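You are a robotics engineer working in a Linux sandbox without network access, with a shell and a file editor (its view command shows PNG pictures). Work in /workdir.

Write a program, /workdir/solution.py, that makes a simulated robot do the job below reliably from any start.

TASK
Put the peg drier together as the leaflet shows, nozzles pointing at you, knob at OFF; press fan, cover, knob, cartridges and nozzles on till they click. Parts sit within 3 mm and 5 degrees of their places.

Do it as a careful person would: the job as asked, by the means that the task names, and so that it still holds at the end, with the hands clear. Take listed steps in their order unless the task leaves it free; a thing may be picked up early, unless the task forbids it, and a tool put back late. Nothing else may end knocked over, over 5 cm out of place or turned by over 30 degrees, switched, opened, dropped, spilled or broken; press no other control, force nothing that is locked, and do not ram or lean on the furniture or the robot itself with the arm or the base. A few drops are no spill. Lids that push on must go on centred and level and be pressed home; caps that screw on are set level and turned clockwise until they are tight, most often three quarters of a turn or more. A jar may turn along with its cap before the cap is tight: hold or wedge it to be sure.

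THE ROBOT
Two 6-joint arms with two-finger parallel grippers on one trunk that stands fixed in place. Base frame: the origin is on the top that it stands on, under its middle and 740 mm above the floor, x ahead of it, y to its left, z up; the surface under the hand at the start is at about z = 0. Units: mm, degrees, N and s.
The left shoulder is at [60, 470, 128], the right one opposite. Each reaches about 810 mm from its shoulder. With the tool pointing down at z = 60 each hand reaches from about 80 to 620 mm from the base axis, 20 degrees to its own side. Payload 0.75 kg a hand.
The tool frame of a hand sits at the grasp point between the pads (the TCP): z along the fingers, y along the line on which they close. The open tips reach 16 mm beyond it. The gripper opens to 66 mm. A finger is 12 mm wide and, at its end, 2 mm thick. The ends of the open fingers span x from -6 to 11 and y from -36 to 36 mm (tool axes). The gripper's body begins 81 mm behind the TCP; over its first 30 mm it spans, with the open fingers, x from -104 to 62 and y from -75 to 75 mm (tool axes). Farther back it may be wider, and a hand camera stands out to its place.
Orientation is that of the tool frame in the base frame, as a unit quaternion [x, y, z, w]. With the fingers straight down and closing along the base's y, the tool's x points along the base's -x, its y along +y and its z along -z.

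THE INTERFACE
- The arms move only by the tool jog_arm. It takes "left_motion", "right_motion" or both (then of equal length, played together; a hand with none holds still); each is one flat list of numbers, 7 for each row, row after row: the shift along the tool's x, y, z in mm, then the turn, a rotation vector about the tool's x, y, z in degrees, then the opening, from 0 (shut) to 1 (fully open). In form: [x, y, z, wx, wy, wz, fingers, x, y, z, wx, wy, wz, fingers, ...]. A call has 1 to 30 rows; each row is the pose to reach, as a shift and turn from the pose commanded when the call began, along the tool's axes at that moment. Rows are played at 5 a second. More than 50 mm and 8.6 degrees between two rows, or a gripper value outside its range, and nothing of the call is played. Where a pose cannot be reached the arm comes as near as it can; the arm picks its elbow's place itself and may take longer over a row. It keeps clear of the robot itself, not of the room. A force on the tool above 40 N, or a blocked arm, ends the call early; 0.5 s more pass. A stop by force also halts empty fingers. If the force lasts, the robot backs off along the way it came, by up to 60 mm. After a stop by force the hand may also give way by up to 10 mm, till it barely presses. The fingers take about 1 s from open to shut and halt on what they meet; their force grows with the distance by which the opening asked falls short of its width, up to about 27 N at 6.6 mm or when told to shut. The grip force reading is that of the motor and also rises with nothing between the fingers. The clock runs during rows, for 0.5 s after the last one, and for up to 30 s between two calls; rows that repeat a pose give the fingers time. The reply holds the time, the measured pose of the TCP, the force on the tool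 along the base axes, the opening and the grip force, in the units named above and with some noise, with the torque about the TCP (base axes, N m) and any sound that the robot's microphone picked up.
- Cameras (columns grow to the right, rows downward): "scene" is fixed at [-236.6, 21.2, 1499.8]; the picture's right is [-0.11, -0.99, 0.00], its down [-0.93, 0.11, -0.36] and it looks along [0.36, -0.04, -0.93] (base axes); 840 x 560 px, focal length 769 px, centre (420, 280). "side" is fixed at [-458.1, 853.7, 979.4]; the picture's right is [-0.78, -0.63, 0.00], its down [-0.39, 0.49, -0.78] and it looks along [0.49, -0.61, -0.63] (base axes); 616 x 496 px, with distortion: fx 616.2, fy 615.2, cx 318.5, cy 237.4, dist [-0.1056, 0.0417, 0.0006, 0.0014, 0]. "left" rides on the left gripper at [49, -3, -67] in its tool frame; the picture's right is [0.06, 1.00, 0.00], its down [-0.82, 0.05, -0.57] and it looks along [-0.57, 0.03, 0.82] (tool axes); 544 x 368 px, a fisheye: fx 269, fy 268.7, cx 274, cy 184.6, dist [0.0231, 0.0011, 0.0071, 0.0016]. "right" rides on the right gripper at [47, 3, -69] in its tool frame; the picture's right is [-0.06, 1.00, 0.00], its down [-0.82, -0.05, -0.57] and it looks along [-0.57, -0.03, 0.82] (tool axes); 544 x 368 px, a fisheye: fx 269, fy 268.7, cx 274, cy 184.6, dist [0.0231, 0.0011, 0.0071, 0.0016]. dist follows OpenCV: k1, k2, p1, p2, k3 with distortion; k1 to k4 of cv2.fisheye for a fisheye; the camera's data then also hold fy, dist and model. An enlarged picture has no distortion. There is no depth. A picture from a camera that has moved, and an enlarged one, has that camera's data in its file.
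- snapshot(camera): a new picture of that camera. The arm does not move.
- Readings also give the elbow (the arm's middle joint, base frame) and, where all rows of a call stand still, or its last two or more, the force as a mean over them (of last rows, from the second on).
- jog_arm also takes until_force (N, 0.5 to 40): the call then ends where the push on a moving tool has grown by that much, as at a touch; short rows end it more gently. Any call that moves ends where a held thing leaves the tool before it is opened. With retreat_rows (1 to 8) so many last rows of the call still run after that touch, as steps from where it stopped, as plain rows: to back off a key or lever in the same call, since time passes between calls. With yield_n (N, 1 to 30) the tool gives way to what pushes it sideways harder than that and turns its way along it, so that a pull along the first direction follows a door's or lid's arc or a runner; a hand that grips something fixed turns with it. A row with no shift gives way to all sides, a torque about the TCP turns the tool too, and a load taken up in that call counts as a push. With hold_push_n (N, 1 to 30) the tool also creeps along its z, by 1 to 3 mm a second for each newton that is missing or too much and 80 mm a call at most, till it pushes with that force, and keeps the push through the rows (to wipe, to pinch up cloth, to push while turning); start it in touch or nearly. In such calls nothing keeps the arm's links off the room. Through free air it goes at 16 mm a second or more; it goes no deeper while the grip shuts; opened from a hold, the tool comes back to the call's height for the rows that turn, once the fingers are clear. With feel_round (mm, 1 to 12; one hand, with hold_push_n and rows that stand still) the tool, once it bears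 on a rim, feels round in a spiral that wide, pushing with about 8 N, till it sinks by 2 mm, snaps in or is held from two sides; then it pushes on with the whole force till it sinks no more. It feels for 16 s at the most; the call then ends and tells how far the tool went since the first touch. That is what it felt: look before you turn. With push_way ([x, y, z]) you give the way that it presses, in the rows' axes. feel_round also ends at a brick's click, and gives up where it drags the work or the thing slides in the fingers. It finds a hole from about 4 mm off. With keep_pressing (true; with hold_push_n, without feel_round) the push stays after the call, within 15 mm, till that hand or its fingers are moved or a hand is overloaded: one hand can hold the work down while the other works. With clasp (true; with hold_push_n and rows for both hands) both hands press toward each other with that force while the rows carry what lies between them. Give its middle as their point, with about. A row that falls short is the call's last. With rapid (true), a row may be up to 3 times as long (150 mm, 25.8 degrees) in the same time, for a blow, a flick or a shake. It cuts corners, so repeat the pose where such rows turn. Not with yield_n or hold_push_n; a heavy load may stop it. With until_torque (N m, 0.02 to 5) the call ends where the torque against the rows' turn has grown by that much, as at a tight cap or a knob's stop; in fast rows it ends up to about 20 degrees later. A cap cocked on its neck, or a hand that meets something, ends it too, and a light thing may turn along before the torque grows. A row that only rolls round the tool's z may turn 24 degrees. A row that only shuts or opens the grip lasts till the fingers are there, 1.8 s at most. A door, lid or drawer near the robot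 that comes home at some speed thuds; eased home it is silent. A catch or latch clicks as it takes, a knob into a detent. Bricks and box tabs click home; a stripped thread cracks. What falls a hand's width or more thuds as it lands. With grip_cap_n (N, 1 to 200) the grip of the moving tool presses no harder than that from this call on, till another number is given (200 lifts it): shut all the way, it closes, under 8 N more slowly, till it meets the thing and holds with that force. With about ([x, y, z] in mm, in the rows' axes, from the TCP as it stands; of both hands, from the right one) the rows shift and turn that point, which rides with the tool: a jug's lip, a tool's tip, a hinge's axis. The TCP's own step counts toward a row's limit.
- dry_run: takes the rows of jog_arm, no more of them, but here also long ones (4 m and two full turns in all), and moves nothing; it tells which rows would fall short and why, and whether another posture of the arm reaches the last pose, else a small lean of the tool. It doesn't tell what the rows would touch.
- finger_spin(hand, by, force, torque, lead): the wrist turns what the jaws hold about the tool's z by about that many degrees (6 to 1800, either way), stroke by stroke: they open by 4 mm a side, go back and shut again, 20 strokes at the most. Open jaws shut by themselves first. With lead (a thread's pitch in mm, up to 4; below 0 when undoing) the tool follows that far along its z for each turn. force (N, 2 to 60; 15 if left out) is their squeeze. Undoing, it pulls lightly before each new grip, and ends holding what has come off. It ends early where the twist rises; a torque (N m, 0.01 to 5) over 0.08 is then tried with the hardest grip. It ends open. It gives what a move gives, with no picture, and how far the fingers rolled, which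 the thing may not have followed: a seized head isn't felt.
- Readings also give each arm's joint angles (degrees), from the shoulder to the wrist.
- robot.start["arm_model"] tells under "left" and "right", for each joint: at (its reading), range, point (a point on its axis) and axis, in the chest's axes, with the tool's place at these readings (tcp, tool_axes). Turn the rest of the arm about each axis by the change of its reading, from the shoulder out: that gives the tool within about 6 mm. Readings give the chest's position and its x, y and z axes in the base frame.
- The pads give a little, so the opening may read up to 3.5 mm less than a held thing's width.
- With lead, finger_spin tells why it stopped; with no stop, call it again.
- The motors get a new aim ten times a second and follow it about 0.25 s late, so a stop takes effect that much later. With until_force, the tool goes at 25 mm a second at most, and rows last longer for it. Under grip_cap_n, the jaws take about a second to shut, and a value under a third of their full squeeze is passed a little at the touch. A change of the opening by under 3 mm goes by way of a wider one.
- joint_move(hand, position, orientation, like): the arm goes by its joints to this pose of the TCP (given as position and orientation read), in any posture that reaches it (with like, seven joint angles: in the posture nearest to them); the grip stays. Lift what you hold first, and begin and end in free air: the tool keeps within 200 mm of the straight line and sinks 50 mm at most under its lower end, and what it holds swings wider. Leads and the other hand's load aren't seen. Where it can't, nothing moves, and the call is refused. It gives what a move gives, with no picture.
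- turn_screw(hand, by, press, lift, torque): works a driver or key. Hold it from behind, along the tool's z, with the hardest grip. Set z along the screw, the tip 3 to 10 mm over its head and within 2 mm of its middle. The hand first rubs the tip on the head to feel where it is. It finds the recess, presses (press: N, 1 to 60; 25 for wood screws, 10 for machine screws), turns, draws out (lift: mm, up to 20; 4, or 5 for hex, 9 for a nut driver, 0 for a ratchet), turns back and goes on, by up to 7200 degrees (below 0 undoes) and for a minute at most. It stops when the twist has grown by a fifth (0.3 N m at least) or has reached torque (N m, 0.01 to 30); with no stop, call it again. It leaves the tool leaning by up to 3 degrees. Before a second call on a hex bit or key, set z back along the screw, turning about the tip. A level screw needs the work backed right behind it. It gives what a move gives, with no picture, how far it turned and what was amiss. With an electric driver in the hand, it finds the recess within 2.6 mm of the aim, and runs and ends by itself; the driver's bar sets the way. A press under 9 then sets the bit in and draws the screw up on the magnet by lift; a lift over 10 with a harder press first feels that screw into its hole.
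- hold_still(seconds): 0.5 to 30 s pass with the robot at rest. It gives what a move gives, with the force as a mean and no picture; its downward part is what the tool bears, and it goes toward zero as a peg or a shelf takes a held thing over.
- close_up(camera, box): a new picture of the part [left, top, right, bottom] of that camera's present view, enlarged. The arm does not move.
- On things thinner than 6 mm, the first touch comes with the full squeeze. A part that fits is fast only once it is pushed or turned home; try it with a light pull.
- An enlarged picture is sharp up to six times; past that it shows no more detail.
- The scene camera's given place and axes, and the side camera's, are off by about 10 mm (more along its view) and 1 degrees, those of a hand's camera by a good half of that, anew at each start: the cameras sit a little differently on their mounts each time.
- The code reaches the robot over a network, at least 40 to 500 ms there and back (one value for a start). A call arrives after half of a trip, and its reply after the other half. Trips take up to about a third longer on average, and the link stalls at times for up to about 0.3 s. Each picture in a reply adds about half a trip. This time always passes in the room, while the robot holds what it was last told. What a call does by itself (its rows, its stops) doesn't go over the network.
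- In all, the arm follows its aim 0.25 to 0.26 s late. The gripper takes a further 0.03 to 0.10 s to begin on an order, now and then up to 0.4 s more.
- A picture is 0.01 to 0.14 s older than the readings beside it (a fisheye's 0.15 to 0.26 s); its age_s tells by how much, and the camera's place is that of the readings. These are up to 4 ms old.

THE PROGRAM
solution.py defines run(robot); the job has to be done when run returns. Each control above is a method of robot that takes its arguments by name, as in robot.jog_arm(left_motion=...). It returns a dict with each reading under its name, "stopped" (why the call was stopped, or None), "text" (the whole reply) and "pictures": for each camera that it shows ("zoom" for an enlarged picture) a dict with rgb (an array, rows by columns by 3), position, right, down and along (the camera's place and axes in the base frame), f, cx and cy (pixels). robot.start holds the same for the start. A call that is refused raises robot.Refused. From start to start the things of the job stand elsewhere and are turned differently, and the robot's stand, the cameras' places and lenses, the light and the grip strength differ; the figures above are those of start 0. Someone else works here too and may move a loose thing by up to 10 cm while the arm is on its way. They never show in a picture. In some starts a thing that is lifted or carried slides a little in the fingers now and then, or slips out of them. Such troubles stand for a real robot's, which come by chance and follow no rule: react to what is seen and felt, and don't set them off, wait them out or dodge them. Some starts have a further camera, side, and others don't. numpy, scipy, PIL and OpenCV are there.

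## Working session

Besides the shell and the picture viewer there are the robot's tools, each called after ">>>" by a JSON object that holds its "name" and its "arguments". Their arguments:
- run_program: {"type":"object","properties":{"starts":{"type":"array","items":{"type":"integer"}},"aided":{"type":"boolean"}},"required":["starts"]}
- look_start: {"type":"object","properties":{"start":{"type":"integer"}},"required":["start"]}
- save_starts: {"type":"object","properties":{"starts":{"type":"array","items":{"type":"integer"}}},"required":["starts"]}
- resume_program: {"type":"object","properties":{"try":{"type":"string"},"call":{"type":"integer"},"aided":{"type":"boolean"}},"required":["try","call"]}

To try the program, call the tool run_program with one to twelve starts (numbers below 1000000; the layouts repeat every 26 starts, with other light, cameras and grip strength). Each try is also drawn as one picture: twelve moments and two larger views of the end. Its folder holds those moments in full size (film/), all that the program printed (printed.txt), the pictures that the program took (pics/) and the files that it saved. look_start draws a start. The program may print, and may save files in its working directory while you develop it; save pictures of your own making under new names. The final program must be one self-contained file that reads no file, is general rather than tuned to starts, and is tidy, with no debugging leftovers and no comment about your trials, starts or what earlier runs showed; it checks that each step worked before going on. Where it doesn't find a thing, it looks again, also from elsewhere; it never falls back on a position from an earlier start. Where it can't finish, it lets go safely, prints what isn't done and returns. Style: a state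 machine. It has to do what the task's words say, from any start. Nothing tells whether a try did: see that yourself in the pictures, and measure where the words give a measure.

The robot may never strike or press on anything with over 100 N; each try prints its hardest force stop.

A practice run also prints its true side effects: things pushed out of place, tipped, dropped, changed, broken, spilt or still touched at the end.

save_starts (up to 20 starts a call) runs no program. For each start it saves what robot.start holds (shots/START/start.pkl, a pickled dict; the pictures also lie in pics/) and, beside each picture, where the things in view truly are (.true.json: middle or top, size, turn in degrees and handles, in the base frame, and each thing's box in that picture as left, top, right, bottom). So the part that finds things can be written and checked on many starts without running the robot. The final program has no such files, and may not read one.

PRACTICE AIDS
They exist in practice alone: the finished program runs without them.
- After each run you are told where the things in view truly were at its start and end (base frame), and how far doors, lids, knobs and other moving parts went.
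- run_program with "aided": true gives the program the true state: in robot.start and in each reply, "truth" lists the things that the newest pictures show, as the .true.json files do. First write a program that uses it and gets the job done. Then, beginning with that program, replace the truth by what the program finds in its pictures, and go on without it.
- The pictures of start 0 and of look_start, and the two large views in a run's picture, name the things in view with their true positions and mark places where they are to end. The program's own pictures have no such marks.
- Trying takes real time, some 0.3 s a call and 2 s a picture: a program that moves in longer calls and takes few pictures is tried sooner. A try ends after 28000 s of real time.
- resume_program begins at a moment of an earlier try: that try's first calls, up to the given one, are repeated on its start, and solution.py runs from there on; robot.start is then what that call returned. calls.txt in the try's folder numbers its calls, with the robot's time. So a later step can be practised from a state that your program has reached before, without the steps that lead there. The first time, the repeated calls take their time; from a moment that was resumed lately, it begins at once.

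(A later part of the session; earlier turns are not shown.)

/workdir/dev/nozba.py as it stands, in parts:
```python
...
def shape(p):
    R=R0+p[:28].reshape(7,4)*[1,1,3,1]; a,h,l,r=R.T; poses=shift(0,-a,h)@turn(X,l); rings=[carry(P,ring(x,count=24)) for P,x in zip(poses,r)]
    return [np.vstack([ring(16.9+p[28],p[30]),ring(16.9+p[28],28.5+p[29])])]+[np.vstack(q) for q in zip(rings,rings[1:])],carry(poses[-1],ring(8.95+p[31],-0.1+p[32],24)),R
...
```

```bash
cd /workdir; cat src/f_plan.py; cat dev/brief.py; cat dev/harness.py
```

```text
# ---------------------------------------------------------------- planning

HEADINGS = np.arange(0, 360, 15.0)
LEANS = (-90, -75, -60, -48, -35, -25, -12, 0, 12, 25, 35, 48, 60, 75, 90)
FACING = -90.0
COLLAR_OPENING = 50.0


class Hold:
    """The ways to grip one kind of part: a row for each place of the pads and lean, a column for each heading.

    `widths` gives the part's width between the pads at the headings that suit it, or at any.
    """

    def __init__(self, model, places, widths, best_lean=0.0):
        self.model = model
        rows = np.array([(*place, lean, rank) for rank, place in enumerate(places) for lean in LEANS])
        aside, height, self.leans, rank = rows.T[..., None]
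        self.grasps = turn(Z, HEADINGS) @ shift(aside, 0, height) @ turn(Y, 180 + self.leans) @ shift(z=-PAD)
        self.widths = np.array([widths.get(heading % 180, widths.get("any", np.inf)) for heading in HEADINGS])
        self.opening = min(max(widths.values()) + 15, FULL_OPENING)
        self.back = max(60, model.height - height.min() + 30)
        self.costs = np.minimum(((self.leans - best_lean) / 30) ** 2, 3) + rank.clip(0, 1) + np.where(np.isinf(self.widths), np.inf, 0)
        beads = np.vstack([hand_beads(self.opening), [48, 0, -68, 30]])
        way_in = self.grasps[:, :, None] @ shift(z=np.array([0, -15, -30, -50]))
        self.costs[clearance(carry(way_in, beads[:, :3]), beads[:, 3], model.solids, 10).min(2) < 2.5] = np.inf

    def turned(self, costs, angle):
        """The costs of the grasps once the part is turned by the angle."""
        return np.roll(costs, -round(angle / 15), axis=1)

    def over_turns(self, costs):
        """The least cost of each grasp over the turns that leave the part looking the same, and that turn."""
        angles = np.arange(0, 360, self.model.period or 15)
        options = np.array([self.turned(costs, angle) for angle in angles])
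        return options.min(0), angles[options.argmin(0)]


HOLDS = {hold.model: hold for hold in (
    Hold(FAN, [(0, 23)], {"any": 14}),
    Hold(FILTER, [(0, 18)], {"any": 51}),
    Hold(COVER, [(0, 16)], {"any": 59}),
    Hold(CARTRIDGE, [(0, 28)], {90: 18, 0: 30}),
    Hold(KNOB, [(0, 11)], {"any": 32}),
    Hold(TRAY, [(0, 10), (25, 10), (-25, 10)], {90: 58}),
    Hold(TUBE, [(0, 120), (0, 85), (0, 50)], {"any": 30}, -10),
    Hold(NOZZLE, [(0, 25)], {"any": 34}, -10),
)}


@dataclass
class Move:
    """One arm takes a part, with one of its Hold's grasps, to a pose on the table or in a seat."""
    cost: float
    arm: Arm = None
    thing: Thing = None
    choice: tuple = None
    goal: np.ndarray = None
    seat: Seat = None


NO_MOVE = Move(np.inf)


def cheapest(moves):
    return min([NO_MOVE, *moves], key=lambda move: move.cost)


def least(costs):
    """The least of the costs, and its row and column."""
    return costs.min(), np.unravel_index(costs.argmin(), costs.shape)


def strain(joints):
    """A cost for postures near a joint's limit or at full stretch."""
    return np.where(slack(joints) > 0, 4 / (slack(joints).clip(0) + 2) + ((55 - joints[..., 2]).clip(0) / 14) ** 2, np.inf)


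def viewpoints(arm, target, distance, solids, room=25):
    """Clear postures from which the hand's camera sees the target, above the fingers, at that distance."""
    lean, heading, spin = np.array([(0, 0, spin) for spin in range(0, 360, 30)]
                                   + list(product((16, 32, 45), range(0, 360, 45), range(0, 360, 30)))).T
    sights = shift(*target) @ turn(Z, heading) @ turn(Y, 180 + lean) @ turn(Z, spin) @ shift(z=-distance)
    joints = arm.solve(sights @ inv(arm.camera @ turn(X, 12)))
    good = slack(joints) > 5
    if good.any():
        good[good] = arm.gaps(joints[good], solids, load=arm.load()) > room
    return joints[good], lean[good]


class Planner:
    """Chooses which arm takes which part where, and how the base is turned."""

    def __init__(self, world, arms):
        self.world, self.arms = world, arms
        self.failures = []

    def costs(self, arm, model, pose, solids, lift=40.0, among=True):
        """For each grasp of a part at this pose, how awkward it is to reach, leave and lift from there."""
        hold = HOLDS[model]
        tools = pose @ hold.grasps
        joints = arm.solve(np.stack([tools, tools @ shift(z=-25), tools @ shift(z=-hold.back), shift(z=lift) @ tools], 2))
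        costs = strain(joints).max(2)
        costs[(np.ptp(joints, axis=2).max(-1) > 60) | ~np.asarray(among)] = np.inf
        possible = np.isfinite(costs)
        if possible.any():
            gaps = arm.gaps(joints[possible], solids, hold.opening, limit=16).min(1)
            costs[possible] += np.where(gaps > 1.5, 16 / gaps.clip(1) - 1, np.inf)
        for tool in (tool for failed, tool in self.failures if failed is arm):
            apart = motion_of(inv(tool) @ tools.reshape(-1, 4, 4)).reshape(*costs.shape, 6)
            costs += 6 * np.exp(-(norm(apart) / 40) ** 2)
        return costs

    def pick_costs(self, arm, thing, without=()):
        own = HOLDS[thing.model].costs
        return own + self.costs(arm, thing.model, thing.pose, self.world.obstacles([thing, *without]), among=np.isfinite(own))

    def seat_costs(self, arm, seat, solids):
        hold, well = HOLDS[seat.model], 9 * (seat.model is FAN)
        pose = shift(z=well) @ self.world.at_seat(seat).pose
        elbows = np.nan_to_num(arm.solve(shift(z=seat.entry) @ pose @ hold.grasps)[..., 2])
        unsure = (hold.leans / 35) ** 4 + ((61 - elbows).clip(0) / (6 if seat.model in (TUBE, TRAY) else 12)) ** 2
        unsure += 5 * np.cos(np.radians(HEADINGS)) ** 4 * (seat.model is NOZZLE)
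        return hold.over_turns(self.costs(arm, seat.model, pose, solids, seat.entry + 30) + unsure)

    def spots(self, model, arms, solids, count):
        """Roomy places on the table within the reach of all these arms, best first."""
        places = np.array(list(product(range(80, 600, 15), range(-570, 571, 15), [12.0])))
        places = places[(np.abs(carry(inv(self.world.table.pose), places)[:, :2]) < (360, 540)).all(1)]
        costs = sum(((norm(places - place_of(arm.foot)) - 400) / 200) ** 6 for arm in arms)
        places, costs = places[costs < 14], costs[costs < 14]
        gaps = clearance(places[:, None], np.array([min(model.radius, 28)]), solids, 70)
        costs, chosen = costs + np.where(gaps > 8, 100 / gaps.clip(1), np.inf), []
        while len(chosen) < count and np.isfinite(costs).any():
            chosen += [shift(*places[costs.argmin(), :2])]
            costs[norm(places - places[costs.argmin()]) < 40] = np.inf
        return chosen

    def set_downs(self, arm, picks, onward=None, keep_out=(), without=()):
        """Yields moves that stand a part on the table; `picks` maps parts of one kind to their grasps' costs.

        `onward` is an arm that is to take the part from there, with the costs of its grasps at the seat.
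        """
        picks = {thing: costs for thing, costs in picks.items() if np.isfinite(costs).any()}
        if not picks:
            return
        model = next(iter(picks)).model
        hold, arms = HOLDS[model], {arm, onward[0] if onward else arm}
        things = self.world.fixtures() + self.world.things([*without, *(picks if len(picks) == 1 else ())])
        for spot in self.spots(model, arms, things + list(keep_out), 6):
            there = {each: self.costs(each, model, spot, things + [FLOOR]) for each in arms}
            gaps = clearance(carry(spot @ turn(Z, HEADINGS), model.beads[:, :3]), model.beads[:, 3],
                             things + list(keep_out), 40)
            for angle, gap in zip(HEADINGS[gaps > 6], gaps[gaps > 6]):
                later = (hold.costs + hold.turned(there[onward[0]], angle) + onward[1]).min() if onward else 0
                for thing, costs in picks.items():
                    cost, choice = least(costs + hold.turned(there[arm], angle))
                    yield Move(cost + later + 40 / gap, arm, thing, choice, spot @ turn(Z, angle))

    def lay_downs(self, arm, thing, picks, without=()):
        """Yields moves that lay a lying part where it is easier to stand up; `picks` are its grasps' costs."""
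        model, hold = thing.model, HOLDS[thing.model]
        if thing.upright or not model.lies or np.isinf(picks).all():
            return
        rest = max(model.lies, key=lambda rest: rest[Z, :3] @ thing.pose[Z, :3])
        from_above = np.isfinite(hold.costs) & (tilt_of(rest @ hold.grasps) > 130)
        things = self.world.fixtures() + self.world.things([thing, *without])
        for spot in self.spots(model, [arm], things, 4):
            standing = self.costs(arm, model, spot, things + [FLOOR]).min(1, keepdims=True)
            for pose in spot @ turn(Z, HEADINGS[::2]) @ rest:
                gap = clearance(carry(pose, model.beads[:, :3]), model.beads[:, 3], things, 40)
                if gap > 10:
                    there = self.costs(arm, model, pose, things + [FLOOR], among=from_above)
                    cost, choice = least(picks + there)
                    yield Move(cost + (hold.costs + there + standing).min() + 40 / gap, arm, thing, choice, pose)

    def toward(self, seat, without=()):
        """The best first move for filling a seat: straight there, or by way of the table."""
        things = [thing for thing in self.world.loose if thing.model is seat.model and thing not in without]
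        picks = {arm: {thing: self.pick_costs(arm, thing, without) for thing in things} for arm in self.arms}
        places = {arm: self.seat_costs(arm, seat, self.world.obstacles(without)) for arm in self.arms}
        moves = []
        for arm, thing in product(self.arms, things):
            cost, choice = least(picks[arm][thing] + places[arm][0])
            moves += [Move(cost - 3, arm, thing, choice, seat.pose @ turn(Z, places[arm][1][choice]), seat)]
        for arm, other in product(self.arms, repeat=2):
            floor = min([costs.min() for costs in picks[arm].values()], default=np.inf) + places[other][0].min()
            if floor + 3 < cheapest(moves).cost:
                moves += self.set_downs(arm, picks[arm], (other, places[other][0]), without=without)
        onward = min((costs + HOLDS[seat.model].costs).min() for costs, _ in places.values()) + 6
        for arm, thing in product(self.arms, things):
            if picks[arm][thing].min() + onward + 6 < cheapest(moves).cost:
                moves += [replace(move, cost=move.cost + onward)
                          for move in self.lay_downs(arm, thing, picks[arm][thing], without)]
        return cheapest(moves)

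    def aside(self, thing, keep_out):
        """The best move that gets a part out of the way."""
        picks = {arm: self.pick_costs(arm, thing) for arm in self.arms}
        move = cheapest(move for arm in self.arms for move in self.set_downs(arm, {thing: picks[arm]}, keep_out=keep_out))
        if move is NO_MOVE:
            return cheapest(move for arm in self.arms for move in self.lay_downs(arm, thing, picks[arm]))
        return move

    def put_away(self, move):
        """The best way to free a hand that is in the middle of a move."""
        picks = np.full(HOLDS[move.thing.model].costs.shape, np.inf)
        picks[move.choice] = 0
        best = cheapest(self.set_downs(move.arm, {move.thing: picks}))
        return cheapest(self.lay_downs(move.arm, move.thing, picks)) if best is NO_MOVE else best

    def hemmed_in(self, seat, step):
        """How hard a seat would be to reach if it were the last of its step."""
        others = solids_of(self.world.at_seat(other) for other in step if other is not seat)
        solids = self.world.obstacles(self.world.loose) + others
        return min((self.seat_costs(arm, seat, solids)[0] + HOLDS[seat.model].costs).min() for arm in self.arms)

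    def next_move(self, step):
        """The next move of a step, which may be to shift a part that is in the way."""
        seats = [seat for seat in step if not seat.filled]
        if len(seats) > 1:
            seats.sort(key=lambda seat: -self.hemmed_in(seat, step))
        move = self.toward(seats[0])
        if move is not NO_MOVE:
            return move
        wanted = [thing for thing in self.world.loose if thing.model is seats[0].model] + [self.world.at_seat(seats[0])]
        for thing in sorted(self.world.loose, key=lambda thing: min(norm(thing.middle - near.middle) for near in wanted)):
            if self.toward(seats[0], [thing]) is not NO_MOVE:
                keep_out = [lathe((130, 0), (130, 60)).at(level(near.pose, 0)) for near in wanted + [thing]]
                move = self.aside(thing, keep_out)
                if move is not NO_MOVE:
                    return move
        return cheapest(self.toward(seat) for seat in seats[1:])

    def base_paths(self):
        """Ways to slide the base to a free place and turn its front to the robot, best first.

        Each comes with the poses of its first stroke, the room it sweeps and the parts that stand there.
        """
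        start, fixtures = self.world.base.pose, self.world.fixtures()
        rim = np.vstack([rectangle(0, 0, z, 162, 97, spacing=20)[:, :3] for z in (-50, -12)] + [BASE.solids[0].corners])
        needed, options = wrap(FACING - yaw_of(start)), []
        angles = [angle + 3 * np.sign(angle) for angle in (needed, needed - 360 * np.sign(needed)) if abs(angle) < 200]
        for x, y, angle, wait in product(range(255, 346, 15), range(-60, 91, 15), angles, (0, 3, 6)):
            turns = np.append(np.zeros(wait), np.linspace(0, angle, 8 + int(abs(angle) / 7)))
            slide = np.array([x, y, DECK]) - place_of(start)
            path = shift(*np.outer(slide, np.minimum(np.arange(len(turns)) / 7, 1))) @ start @ turn(Z, turns)
            gaps = clearance(carry(path, rim), np.zeros(1), fixtures, 15)
            if gaps.min() < min(gaps[0] - 1, 10) or gaps[7:].min() < 10:
                continue
            swept = [BASE.solids[0].at(pose) for pose in path]
            ahead = [thing for thing in self.world.loose
                     if clearance(carry(thing.pose, thing.model.beads[:, :3]), thing.model.beads[:, 3], swept, 20) < 10]
            first = path[np.abs(turns) <= (abs(angle) / 2 if abs(angle) > 110 else 111)]
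            cost = len(ahead) + np.hypot(x - 300, y + 10) / 50 + norm(slide) * (1 + wait / 3) / 100 + abs(angle) / 100
            options += [(cost, first, swept, ahead)]
        return [option[1:] for option in sorted(options, key=lambda option: option[0])]

    def collar_paths(self, path):
        """Tool poses for both arms whose hands, on opposite collars, come down, take the base along the path and rise."""
        lean, heading = np.array(list(product((0, -12, 12, -24, 24), HEADINGS))).T
        hands = shift(z=4.5 + np.abs(lean) / 12) @ turn(Z, heading) @ turn(Y, 180 + lean) @ shift(-3, 0, -13)
        raised = np.vstack([shift(z=50) @ path[:1], path, shift(z=50) @ path[-1:]])
        solids, best = self.world.obstacles([self.world.base]), (np.inf, None)
        for x, y in SOCKETS:
            total, tools, others = 0.0, {}, []
            for arm, way in zip(self.arms, (1, -1)):
                options = raised @ shift(way * x, way * y) @ hands[:, None]
                joints = arm.solve(options)
                costs = strain(joints).max(1) + (lean / 15) ** 2
                costs[np.abs(np.diff(joints, axis=1)).max((1, 2)) > 25] = np.inf
                possible = np.isfinite(costs)
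                if not possible.any():
                    break
                gaps = np.min([arm.gaps(joints[possible, k], solids + (others[k] if others else []), COLLAR_OPENING)
                               for k in range(len(raised))], 0)
                costs[possible] += np.where(gaps > 8, 60 / gaps.clip(1), np.inf)
                total, tools[arm] = total + costs.min(), options[costs.argmin()]
                others = [arm.solids(posture) for posture in joints[costs.argmin()]] if np.isfinite(total) else []
            else:
                best = min(best, (total, tools), key=lambda entry: entry[0])
        return best[1]

    def next_for_base(self):
        """What to do next for turning the base: a move that clears a part away, or else the hands' paths."""
        for path, swept, ahead in self.base_paths()[:12]:
            move = next((move for move in (self.aside(thing, swept) for thing in ahead) if move is not NO_MOVE), NO_MOVE)
            tools = None if ahead else self.collar_paths(path)
            if tools or move is not NO_MOVE:
                return move, tools and (path, tools)
        return NO_MOVE, None
"""one line per move from log.txt"""
import sys,re
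for d in sys.argv[1:]:
    print('##',d); out=[]; st=''
    for l in open(f'/workdir/runs/{d}/log.txt'):
        l=l.rstrip(); w=l.split()
        if not w: continue
        if l[0].isalpha():
            st=w[0]
            if st=='APPROACH': out.append(f"\n{w[1]} {cur}")
            if st=='ENTER': out.append(' E')
            if st=='PRESS': out.append(' P')
            if st in('TURN_BASE','EXAMINE','SURVEY','CORRECT','INSPECT','SEARCH'): out.append(' '+st[:4]+w[1])
        elif w[0]=='==': cur=f"{w[1][0].upper()} {w[2][:4]} L{w[w.index('lean')+1]} "+('' if 'seat' in w else 'table')
        elif w[0]=='fit' and st not in('CALIBRATE','ENTER') and 'sight' not in w[1] and 'examine' not in w[1]: out.append(' '+w[1].split('_')[-2][:2]+(w[2][4:] if w[2][2]=='0' else '99'))
        elif w[0]=='SETBACK': out.append(' !!'+' '.join(w[2:])[:26])
        elif w[0].startswith('press'): out.append('.')
        elif w[0].startswith('touch') and st=='ENTER': out.append('v')
        elif w[0]=='!' and 'heard' in l: out.append('<'+l.split('heard: ')[1][:4]+'>')
    print(re.sub(r'\.{4,}',lambda m:f'.{len(m[0])}',''.join(out)))
# ===== development harness (not part of the final program)
import sys as _sys, pickle as _pk, time as _time, os as _os, traceback as _tb
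_sys.path.insert(0,'/workdir/dev')
np.set_printoptions(linewidth=200,suppress=True,precision=1)
class Logged:
    def __init__(s,robot): s._r=robot; s.start=robot.start; s.Refused=robot.Refused; s.n=0; s.last=robot.start; s.truth=robot.start.get('truth'); s.f=open('texts.txt','w'); s.t=0; s.pic=None
    def __getattr__(s,name):
        def call(**k):
            r=getattr(s._r,name)(**k); s.n+=1
            if 'left_position' in r: s.last=r; s.t=r['time_s']
            if r.get('truth'): s.truth=r['truth']
            e=extra(r); s.pending=(s.n,name,k,{a:b for a,b in r.items() if a not in('pictures','text')},e); s.dump()
            s.f.write(f"#{s.n} {name} {({a:(b if not a.endswith('_motion') else (len(b)//7,b[-7:])) for a,b in k.items()})}\n"+e+'\n'); s.f.flush()
            if name=='jog_arm' and ('heard' in e or r['stopped'] or 'reach' in e): note('   !',' | '.join(x for x in e.split(' | ')[1:] if not x.startswith('stops so'))[:200])
            return r
        return call
    def dump(s):
        n,name,k,r,e=s.pending; job=globals().get('JOB'); arms=getattr(job,'arms',[])
        row=dict(n=n,name=name,args=k,reply=r,extra=e,state=getattr(job,'state',None),goal=getattr(job,'goal',None),base=job.world.base.pose if hasattr(job,'world') else None,
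                 arms={a.side:dict(aim=a.aim,cal=(a.offsets,a.mount,a.foot),held=a.held and a.held.model.name,grasp=a.grasp) for a in arms})
        with open('calls.pkl','ab') as f: _pk.dump(row,f)
def extra(r): return ' | '.join(l for l in r['text'].split('\n') if l and not l.startswith(('left_','right_','chest','left joints','right joints','truth')))
_log=None
def note(*a):
    global _log
    _log=_log or open('log.txt','w'); print(*a,file=_log,flush=True)
NAMES={'peg drier base':BASE,'air filter':FILTER,'drip tray':TRAY,'riser tube':TUBE,'fan wheel':FAN,'filter cover':COVER,'timer knob':KNOB,'scent cartridge':CARTRIDGE,'air nozzle':NOZZLE}
def save_view(view,items,name):
    import dbg
    _os.makedirs('fits',exist_ok=True)
    cv2.imwrite(f'fits/{name}.jpg',dbg.draw(view,items,text=name),[1,80])
    _pk.dump(dict(jpg=cv2.imencode('.jpg',(view.rgb*140).clip(0,255).astype('u1'),[1,97])[1],f=view.f,centre=view.centre,pose=view.pose,
                  screens=[(s.corners.astype('f4'),s.planes.astype('f4')) for s in view.screens if len(view.rgb)>600 or s.hides(view.eye,view.eye+600*unit(s.corners[:3]*.9+.1*s.corners.mean(0)-view.eye),0).any()],items=[(m.name,p) for m,p in items]),open(f'fits/{name}.pkl','wb'))
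def _install(r):
    g=globals(); fit0=fit; play0=Arm.play; inner=[0]
    def fit1(views,model,pose,spread,reach,pivot=None,tries=5):
        out=fit0(views,model,pose,spread,reach,pivot,tries); caller=_sys._getframe(1)
        while caller.f_code.co_name=='<genexpr>' or caller.f_code.co_name=='best_of': caller=caller.f_back
        who=caller.f_code.co_name
        if who=='fit_held' and tries==1: return out
        if who in ('sight','measure_held','measure_base','line_up','check','calibrate','examine','inspect','fit_held','measure_seat'):
            inner[0]+=1; name=f'{r.n:04d}_{who}_{model.name}'; pv=shift(*carry(pose,[model.middle])[0]) if pivot is None else pivot
            if who!='examine' or out[1]>.6: note(f'    fit {name} a={out[1]:.2f}',motion_of(inv(pv)@out[0]@inv(pose)@pv))
            v=views[-1]
            if out[1]>=getattr(v,'best',{}).get(name,0): v.best={**getattr(v,'best',{}),name:out[1]}; save_view(v,[(model,out[0])],name)
        return out
    g['fit']=fit1
    find0=World.find_parts
    def find1(w,view):
        find0(w,view); save_view(view,[(t.model,t.pose) for t in w.loose+[w.base]],f'{r.n:04d}_survey')
        note('    missing',[m.name for m in HOLDS for _ in range(w.missing(m))],'base',place_of(w.base.pose),yaw_of(w.base.pose).round(1))
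    World.find_parts=find1
    def traced(name):
        f0=getattr(Arm,name)
        def f(arm,goal,point,*a,**k):
            try: return f0(arm,goal,point,*a,**k)
            finally: note(f'      {name}{a or ""} #{r.n} miss',arm.miss(goal,point),'rot',motion_of(inv(goal)@arm.tool)[3:],*(['h',JOB.height().round(1),'off',JOB.offset()] if arm.held and JOB.state in ('enter','press') else []),'F',np.array(r.last[arm.side+'_ft_force']).round(0))
        setattr(Arm,name,f)
    traced('ease'); traced('press')
    peek0=Job.peek
    def peek1(job,arm,seat):
        q,sh=peek0(job,arm,seat); note('    peek',place_of(arm.tool_at(q))-place_of(job.tool_for(seat.entry+30)),f'shown {sh:.2f} q3 {q[2]:.0f}'); return q,sh
    Job.peek=peek1
    touch0=Job.touch_down; lower0=Arm.lower; hs=[]
    def lower1(arm,d):
        lower0(arm,d); hs.append(JOB.height())
    def touch1(job,arm,h):
        hs[:]=[job.height()]; o=job.offset(); n=r.n
        try: touch0(job,arm,h)
        finally: note(f'      touch({h}) #{n}-{r.n}',np.array(hs),'off',o,job.offset(),'F',np.array(r.last[arm.side+'_ft_force']).round(0))
    Arm.lower=lower1; Job.touch_down=touch1
    def state(name):
        f0=getattr(Job,name)
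        def f(job):
            global JOB
            JOB=job; job.state=name; c=_time.process_time(); note(f'{name.upper()} #{r.n} t={r.t:.0f}')
            try: return f0(job)
            except (Setback,r.Refused) as e: note('  SETBACK',e,f'#{r.n}'); raise
            finally:
                m=job.move
                if name=='plan' and m.arm: h=HOLDS[m.thing.model]; note('  ==',m.arm.side,m.thing.model.name,m.thing.middle.round(0),f'tilt {tilt_of(m.thing.pose):.0f} lean {h.leans[m.choice[0],0]} head {HEADINGS[m.choice[1]]} cost {m.cost:.1f}','seat' if m.seat else 'table',place_of(m.goal),f'cpu {_time.process_time()-c:.1f}')
                if name=='pick': note('    opening',m.arm.opening)
                if name in ('check','set_down','calibrate','survey') and r.truth:
                    P=job.world.base.pose if name in ('calibrate','survey') else job.goal; model=BASE if name in ('calibrate','survey') else m.thing.model
                    tb=[t for t in r.truth if NAMES.get(t['name']) is BASE]
                    for t in r.truth:
                        d=np.array(t['centre'])-carry(P,[model.middle])[0]
                        if NAMES.get(t['name']) is model and norm(d[:2])<40: note('    truth-goal',d,'yaw',wrap(t['yaw']-yaw_of(P)).round(1),'tilt',t['tilt'])
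        setattr(Job,name,f)
    for s in State:
        if s is not State.DONE: state(s.name.lower())
def run(robot):
    import builtins; said=[]
    def quiet(*a,**k):
        if 'file' in k: return builtins.print(*a,**k)
        said.append(' '.join(map(str,a)))
    globals()['print']=quiet
    r=Logged(robot); _install(r); job=Job(r)
    try: job.run()
    except Exception: builtins.print(_tb.format_exc()[-900:]); note(_tb.format_exc())
    builtins.print(said[-1][:200] if said else '',f'calls {r.n} t={r.t:.0f} cpu={_time.process_time():.0f} setbacks {job.setbacks}')
```

```bash
cd /workdir; for s in 57 71 55 58; do echo "== $s"; grep -n -B14 -A6 "tray does not sit" runs/023_start$s/log.txt | cut -c1-210 | grep -v "^[0-9]*-      ease"; done
```

```text
== 57
279-ENTER #405 t=616
286-      touch(7) #411-417 [9.02 8.01 7.11 5.   3.7  2.1  0.65] off [ 0.   -0.08] [ 0.12 -0.07] F [-0. -1.  6.]
287-PRESS #417 t=626
288-      press(5,) #419 miss [0.23 0.16 3.59] rot [0.29 0.13 0.21] h -0.1 off [0.59 0.22] F [-0.  2. 15.]
289-CHECK #419 t=628
290-      press(3,) #420 miss [0. 0. 0.] rot [0. 0. 0.] F [1. 3. 9.]
291-    fit 0424_check_tray a=0.98 [-1.44 -2.76 -5.97  0.33 -0.8  -0.22]
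292-    fit 0424_check_tray a=0.92 [ 0.29  1.67 -5.5  -0.55 -0.67  0.02]
293:  SETBACK the tray does not sit in its place #424
294-    truth-goal [ 2.49  1.94 -0.22] yaw 179.7 tilt 0
295-RECOVER #424 t=634
296-SURVEY #426 t=636
297-    missing [] base [265.91 -18.94  62.  ] -90.7
298-    truth-goal [2.09 1.94 0.  ] yaw -0.3 tilt 0
299-SEARCH #436 t=644
== 71
338-    fit 0520_fit_held_tray a=0.96 [ 0.13  0.01 -0.02 -0.06 -0.08 -0.02]
344-      touch(7) #525-531 [8.67 7.81 6.27 5.27 4.26 2.62 0.6 ] off [-0.92  0.28] [ 0.3 -0.4] F [1. 3. 5.]
345-PRESS #531 t=882
346-      press(5,) #533 miss [0.17 0.22 3.62] rot [ 0.04  0.24 -0.09] h 0.0 off [0.57 0.03] F [ 2.  5. 12.]
347-CHECK #533 t=884
348-      press(3,) #534 miss [-0.22 -0.41 -0.05] rot [-0.2  -0.11 -0.25] F [1. 3. 8.]
349-    fit 0538_check_tray a=0.98 [-0.66 -3.42 -5.74  0.31 -0.56  0.31]
350-    fit 0538_check_tray a=0.92 [ 1.06  0.71 -5.1  -0.31 -0.54  0.5 ]
351:  SETBACK the tray does not sit in its place #538
352-    truth-goal [ 2.15  0.26 -0.32] yaw 180.0 tilt 0
353-RECOVER #538 t=891
354-SURVEY #540 t=894
355-    missing [] base [342.03   8.59  62.  ] -93.0
356-    truth-goal [ 1.97 -0.59  0.  ] yaw -0.0 tilt 0
357-SEARCH #552 t=903
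== 55
348-      touch(7) #515-517 [8.8  8.67 8.4 ] off [ 0.91 -1.26] [ 1.09 -0.78] F [3. 1. 5.]
350-    fit 0520_fit_held_tray a=0.96 [ 0.02  0.01  0.07  0.03  0.15 -0.08]
355-      touch(7) #524-530 [10.52  8.55  7.55  5.84  4.03  2.34  1.74] off [-0.05 -0.1 ] [ 0.77 -0.51] F [1. 1. 5.]
356-PRESS #530 t=756
357-      press(5,) #533 miss [0.11 0.18 3.5 ] rot [-0.17  0.32 -0.16] h 0.3 off [ 0.98 -0.09] F [-4. -4.  9.]
358-CHECK #533 t=759
359-      press(3,) #534 miss [0. 0. 0.] rot [-0. -0. -0.] F [2. 2. 6.]
360-    fit 0538_check_tray a=0.99 [-1.43 -3.81 -5.73  0.53 -0.93 -0.09]
361-    fit 0538_check_tray a=0.91 [ 0.61  1.   -5.24 -0.31 -0.93  0.18]
362:  SETBACK the tray does not sit in its place #538
363-    truth-goal [-4.01  2.46  0.2 ] yaw -179.4 tilt 0
364-RECOVER #538 t=765
365-SURVEY #540 t=767
366-    missing [] base [411.57 -34.68  62.  ] -93.6
367-    truth-goal [-4.57  1.68  0.  ] yaw 0.6 tilt 0
368-SEARCH #546 t=775
== 58
270-ENTER #419 t=616
277-      touch(7) #425-430 [7.05 6.25 4.34 3.04 2.63 1.63] off [ 0.03 -0.35] [-0.78 -0.25] F [2. 3. 4.]
278-PRESS #430 t=626
279-      press(5,) #433 miss [0.4  0.27 3.5 ] rot [-0.26 -0.4   0.01] h -0.3 off [0.02 0.29] F [ 0. -1. 10.]
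280-CHECK #433 t=630
281-      press(3,) #434 miss [-0.9  -0.72  0.01] rot [ 0.34  0.02 -0.23] F [-5. -6.  1.]
282-    fit 0438_check_tray a=0.81 [ 0.62 -0.8   1.86  1.37 -0.3  -0.05]
283-    fit 0438_check_tray a=0.81 [-0.01 -0.56 -4.27  1.73  1.87 -0.01]
284:  SETBACK the tray does not sit in its place #438
285-    truth-goal [ 0.42  2.25 -0.32] yaw -179.2 tilt 0
286-RECOVER #438 t=635
287-SURVEY #440 t=637
288-    missing [] base [353.98  21.58  62.  ] -86.8
289-    truth-goal [0.02 2.42 0.  ] yaw 0.8 tilt 0
290-SEARCH #450 t=643
--
306-    fit 0470_measure_base_base a=0.94 [-0.22 -0.16  0.22  0.02 -0.11  0.05]
307-ENTER #471 t=688
313-      touch(7) #476-483 [10.66 10.26  7.58  6.97  5.57  4.27  2.38  1.77] off [0.15 0.23] [0.25 0.91] F [2. 2. 4.]
314-PRESS #483 t=699
315-      press(5,) #486 miss [0.19 0.03 3.5 ] rot [ 0.01  0.46 -0.17] h -0.3 off [0.63 0.92] F [-2. -2.  9.]
316-CHECK #486 t=702
317-      press(3,) #487 miss [-0.1  0.   0.1] rot [-0.  0. -0.] F [0. 2. 6.]
318-    fit 0491_check_tray a=0.97 [-2.27 -4.63 -5.6  -0.08 -0.37  0.29]
319-    fit 0491_check_tray a=0.83 [-0.2   0.25 -4.74 -0.36 -0.01  0.4 ]
320:  SETBACK the tray does not sit in its place #491
321-    truth-goal [ 1.65  3.4  -0.22] yaw -179.2 tilt 0
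322-RECOVER #491 t=708
323-SURVEY #493 t=710
324-    missing [] base [353.65  21.42  62.  ] -86.8
325-    truth-goal [0.35 3.58 0.  ] yaw 0.8 tilt 0
326-SEARCH #505 t=718
```

```bash
cd /workdir; export OMP_NUM_THREADS=1; grep -h "check_tray" runs/023_*/log.txt | awk 'NR%2==1' | cut -c1-100 | head -40; python - <<'E'
import cv2,numpy as np
fs=['runs/023_start57/fits/0424_check_tray.jpg','runs/023_start55/fits/0538_check_tray.jpg','runs/023_start58/fits/0438_check_tray.jpg','runs/023_start58/fits/0440_survey.jpg']
ims=[cv2.imread(f) for f in fs]
ims=[cv2.resize(i,(int(i.shape[1]*560/i.shape[0]),560)) for i in ims]
a=np.hstack(ims[:2]); b=np.hstack(ims[2:])
w=max(a.shape[1],b.shape[1])
a=np.pad(a,((0,0),(0,w-a.shape[1]),(0,0)));b=np.pad(b,((0,0),(0,w-b.shape[1]),(0,0)))
cv2.imwrite('v/a.png',np.vstack([a,b]))
E
```

```text
    fit 0436_check_tray a=1.00 [-0.58  0.22  0.65 -0.17 -0.34 -0.23]
    fit 0503_check_tray a=0.93 [ 0.26  0.9   0.94 -0.47 -0.56 -0.02]
    fit 0483_check_tray a=0.99 [-0.28  0.54  0.65 -0.09  0.23  0.06]
    fit 0549_check_tray a=0.93 [ 0.11  0.44  0.62 -0.62 -0.33  0.23]
    fit 0447_check_tray a=0.99 [ 0.17  0.38  0.66 -0.02 -0.3  -0.32]
    fit 0538_check_tray a=0.99 [-1.43 -3.81 -5.73  0.53 -0.93 -0.09]
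    fit 0593_check_tray a=0.94 [-1.89 -2.25 -5.05 -0.59 -0.73  0.26]
    fit 0357_check_tray a=0.98 [-0.29  0.71  0.69 -0.3   0.46  0.41]
    fit 0424_check_tray a=0.98 [-1.44 -2.76 -5.97  0.33 -0.8  -0.22]
    fit 0481_check_tray a=0.94 [ 0.46  0.38  0.9  -1.4   0.37 -0.16]
    fit 0438_check_tray a=0.81 [ 0.62 -0.8   1.86  1.37 -0.3  -0.05]
    fit 0491_check_tray a=0.97 [-2.27 -4.63 -5.6  -0.08 -0.37  0.29]
    fit 1559_check_tray a=1.00 [ 0.13 -0.67  1.07  0.11  0.05 -0.39]
    fit 1610_check_tray a=0.81 [ 0.07  0.23  1.83 -0.   -0.32 -0.19]
    fit 0601_check_tray a=0.99 [-0.77  0.14  0.64  0.12 -0.29 -0.  ]
    fit 0663_check_tray a=0.97 [ 0.2   0.58  0.89 -0.76 -0.09  0.07]
    fit 0603_check_tray a=0.97 [-0.05 -0.28  1.2   0.28 -0.07 -0.16]
    fit 0655_check_tray a=0.99 [ 0.65 -0.87  1.31  0.19  0.18  0.09]
    fit 0396_check_tray a=0.91 [ 0.27  0.22  0.59 -0.66 -0.17  0.17]
    fit 0472_check_tray a=0.94 [-0.33  0.12  0.23  1.1  -0.19  0.04]
    fit 0446_check_tray a=0.95 [-0.87  0.28  0.95 -0.4   0.22 -0.09]
    fit 0538_check_tray a=0.98 [-0.66 -3.42 -5.74  0.31 -0.56  0.31]
    fit 0613_check_tray a=0.86 [-0.5  -0.66  1.58 -1.11 -0.19  0.34]
    fit 0453_check_tray a=1.00 [-0.9   0.73  0.69 -0.32 -0.58  0.  ]
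    fit 0540_check_tray a=0.93 [ 0.13  0.73  1.77 -0.54 -0.18  0.06]
    fit 0503_check_tray a=1.00 [-0.79 -0.24  0.46  0.15 -0.1  -0.32]
    fit 0573_check_tray a=0.99 [-0.13 -0.87  0.52  0.44  0.1   0.37][ WARN:0@0.010] global loadsave.cpp:275 findDecoder imread_('runs/023_start58/fits/0440_survey.jpg'): can't open/read file: check file path/integrity
Traceback (most recent call last):
  File "<stdin>", line 4, in <module>
AttributeError: 'NoneType' object has no attribute 'shape'
```

```bash
cd /workdir; export OMP_NUM_THREADS=1; ls runs/023_start58/fits/ | grep -E "^04[3-9]|^05[0-9]" | grep jpg | tr '\n' ' '; python - <<'E'
import cv2,numpy as np,glob
fs=['runs/023_start57/fits/0424_check_tray.jpg','runs/023_start55/fits/0538_check_tray.jpg','runs/023_start58/fits/0438_check_tray.jpg',sorted(glob.glob('runs/023_start58/fits/04[45]*_survey.jpg'))[0]]
ims=[cv2.imread(f) for f in fs]
ims=[cv2.resize(i,(int(i.shape[1]*520/i.shape[0]),520)) for i in ims]
a=np.hstack(ims[:2]); b=np.hstack(ims[2:])
w=max(a.shape[1],b.shape[1])
a=np.pad(a,((0,0),(0,w-a.shape[1]),(0,0)));b=np.pad(b,((0,0),(0,w-b.shape[1]),(0,0)))
cv2.imwrite('v/a.png',np.vstack([a,b]))
E
```

```text
0438_check_tray.jpg 0450_survey.jpg 0454_sight_tray.jpg 0464_fit_held_tray.jpg 0468_fit_held_tray.jpg 0470_measure_base_base.jpg 0491_check_tray.jpg 0505_survey.jpg 0509_sight_tray.jpg 0523_survey.jpg 0527_sight_tray.jpg 0539_fit_held_tray.jpg 0552_sight_tray.jpg 0558_sight_tray.jpg 0568_fit_held_tray.jpg 0570_measure_base_base.jpg 0581_fit_held_tray.jpg 0585_fit_held_tray.jpg 0597_fit_held_tray.jpg 
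```

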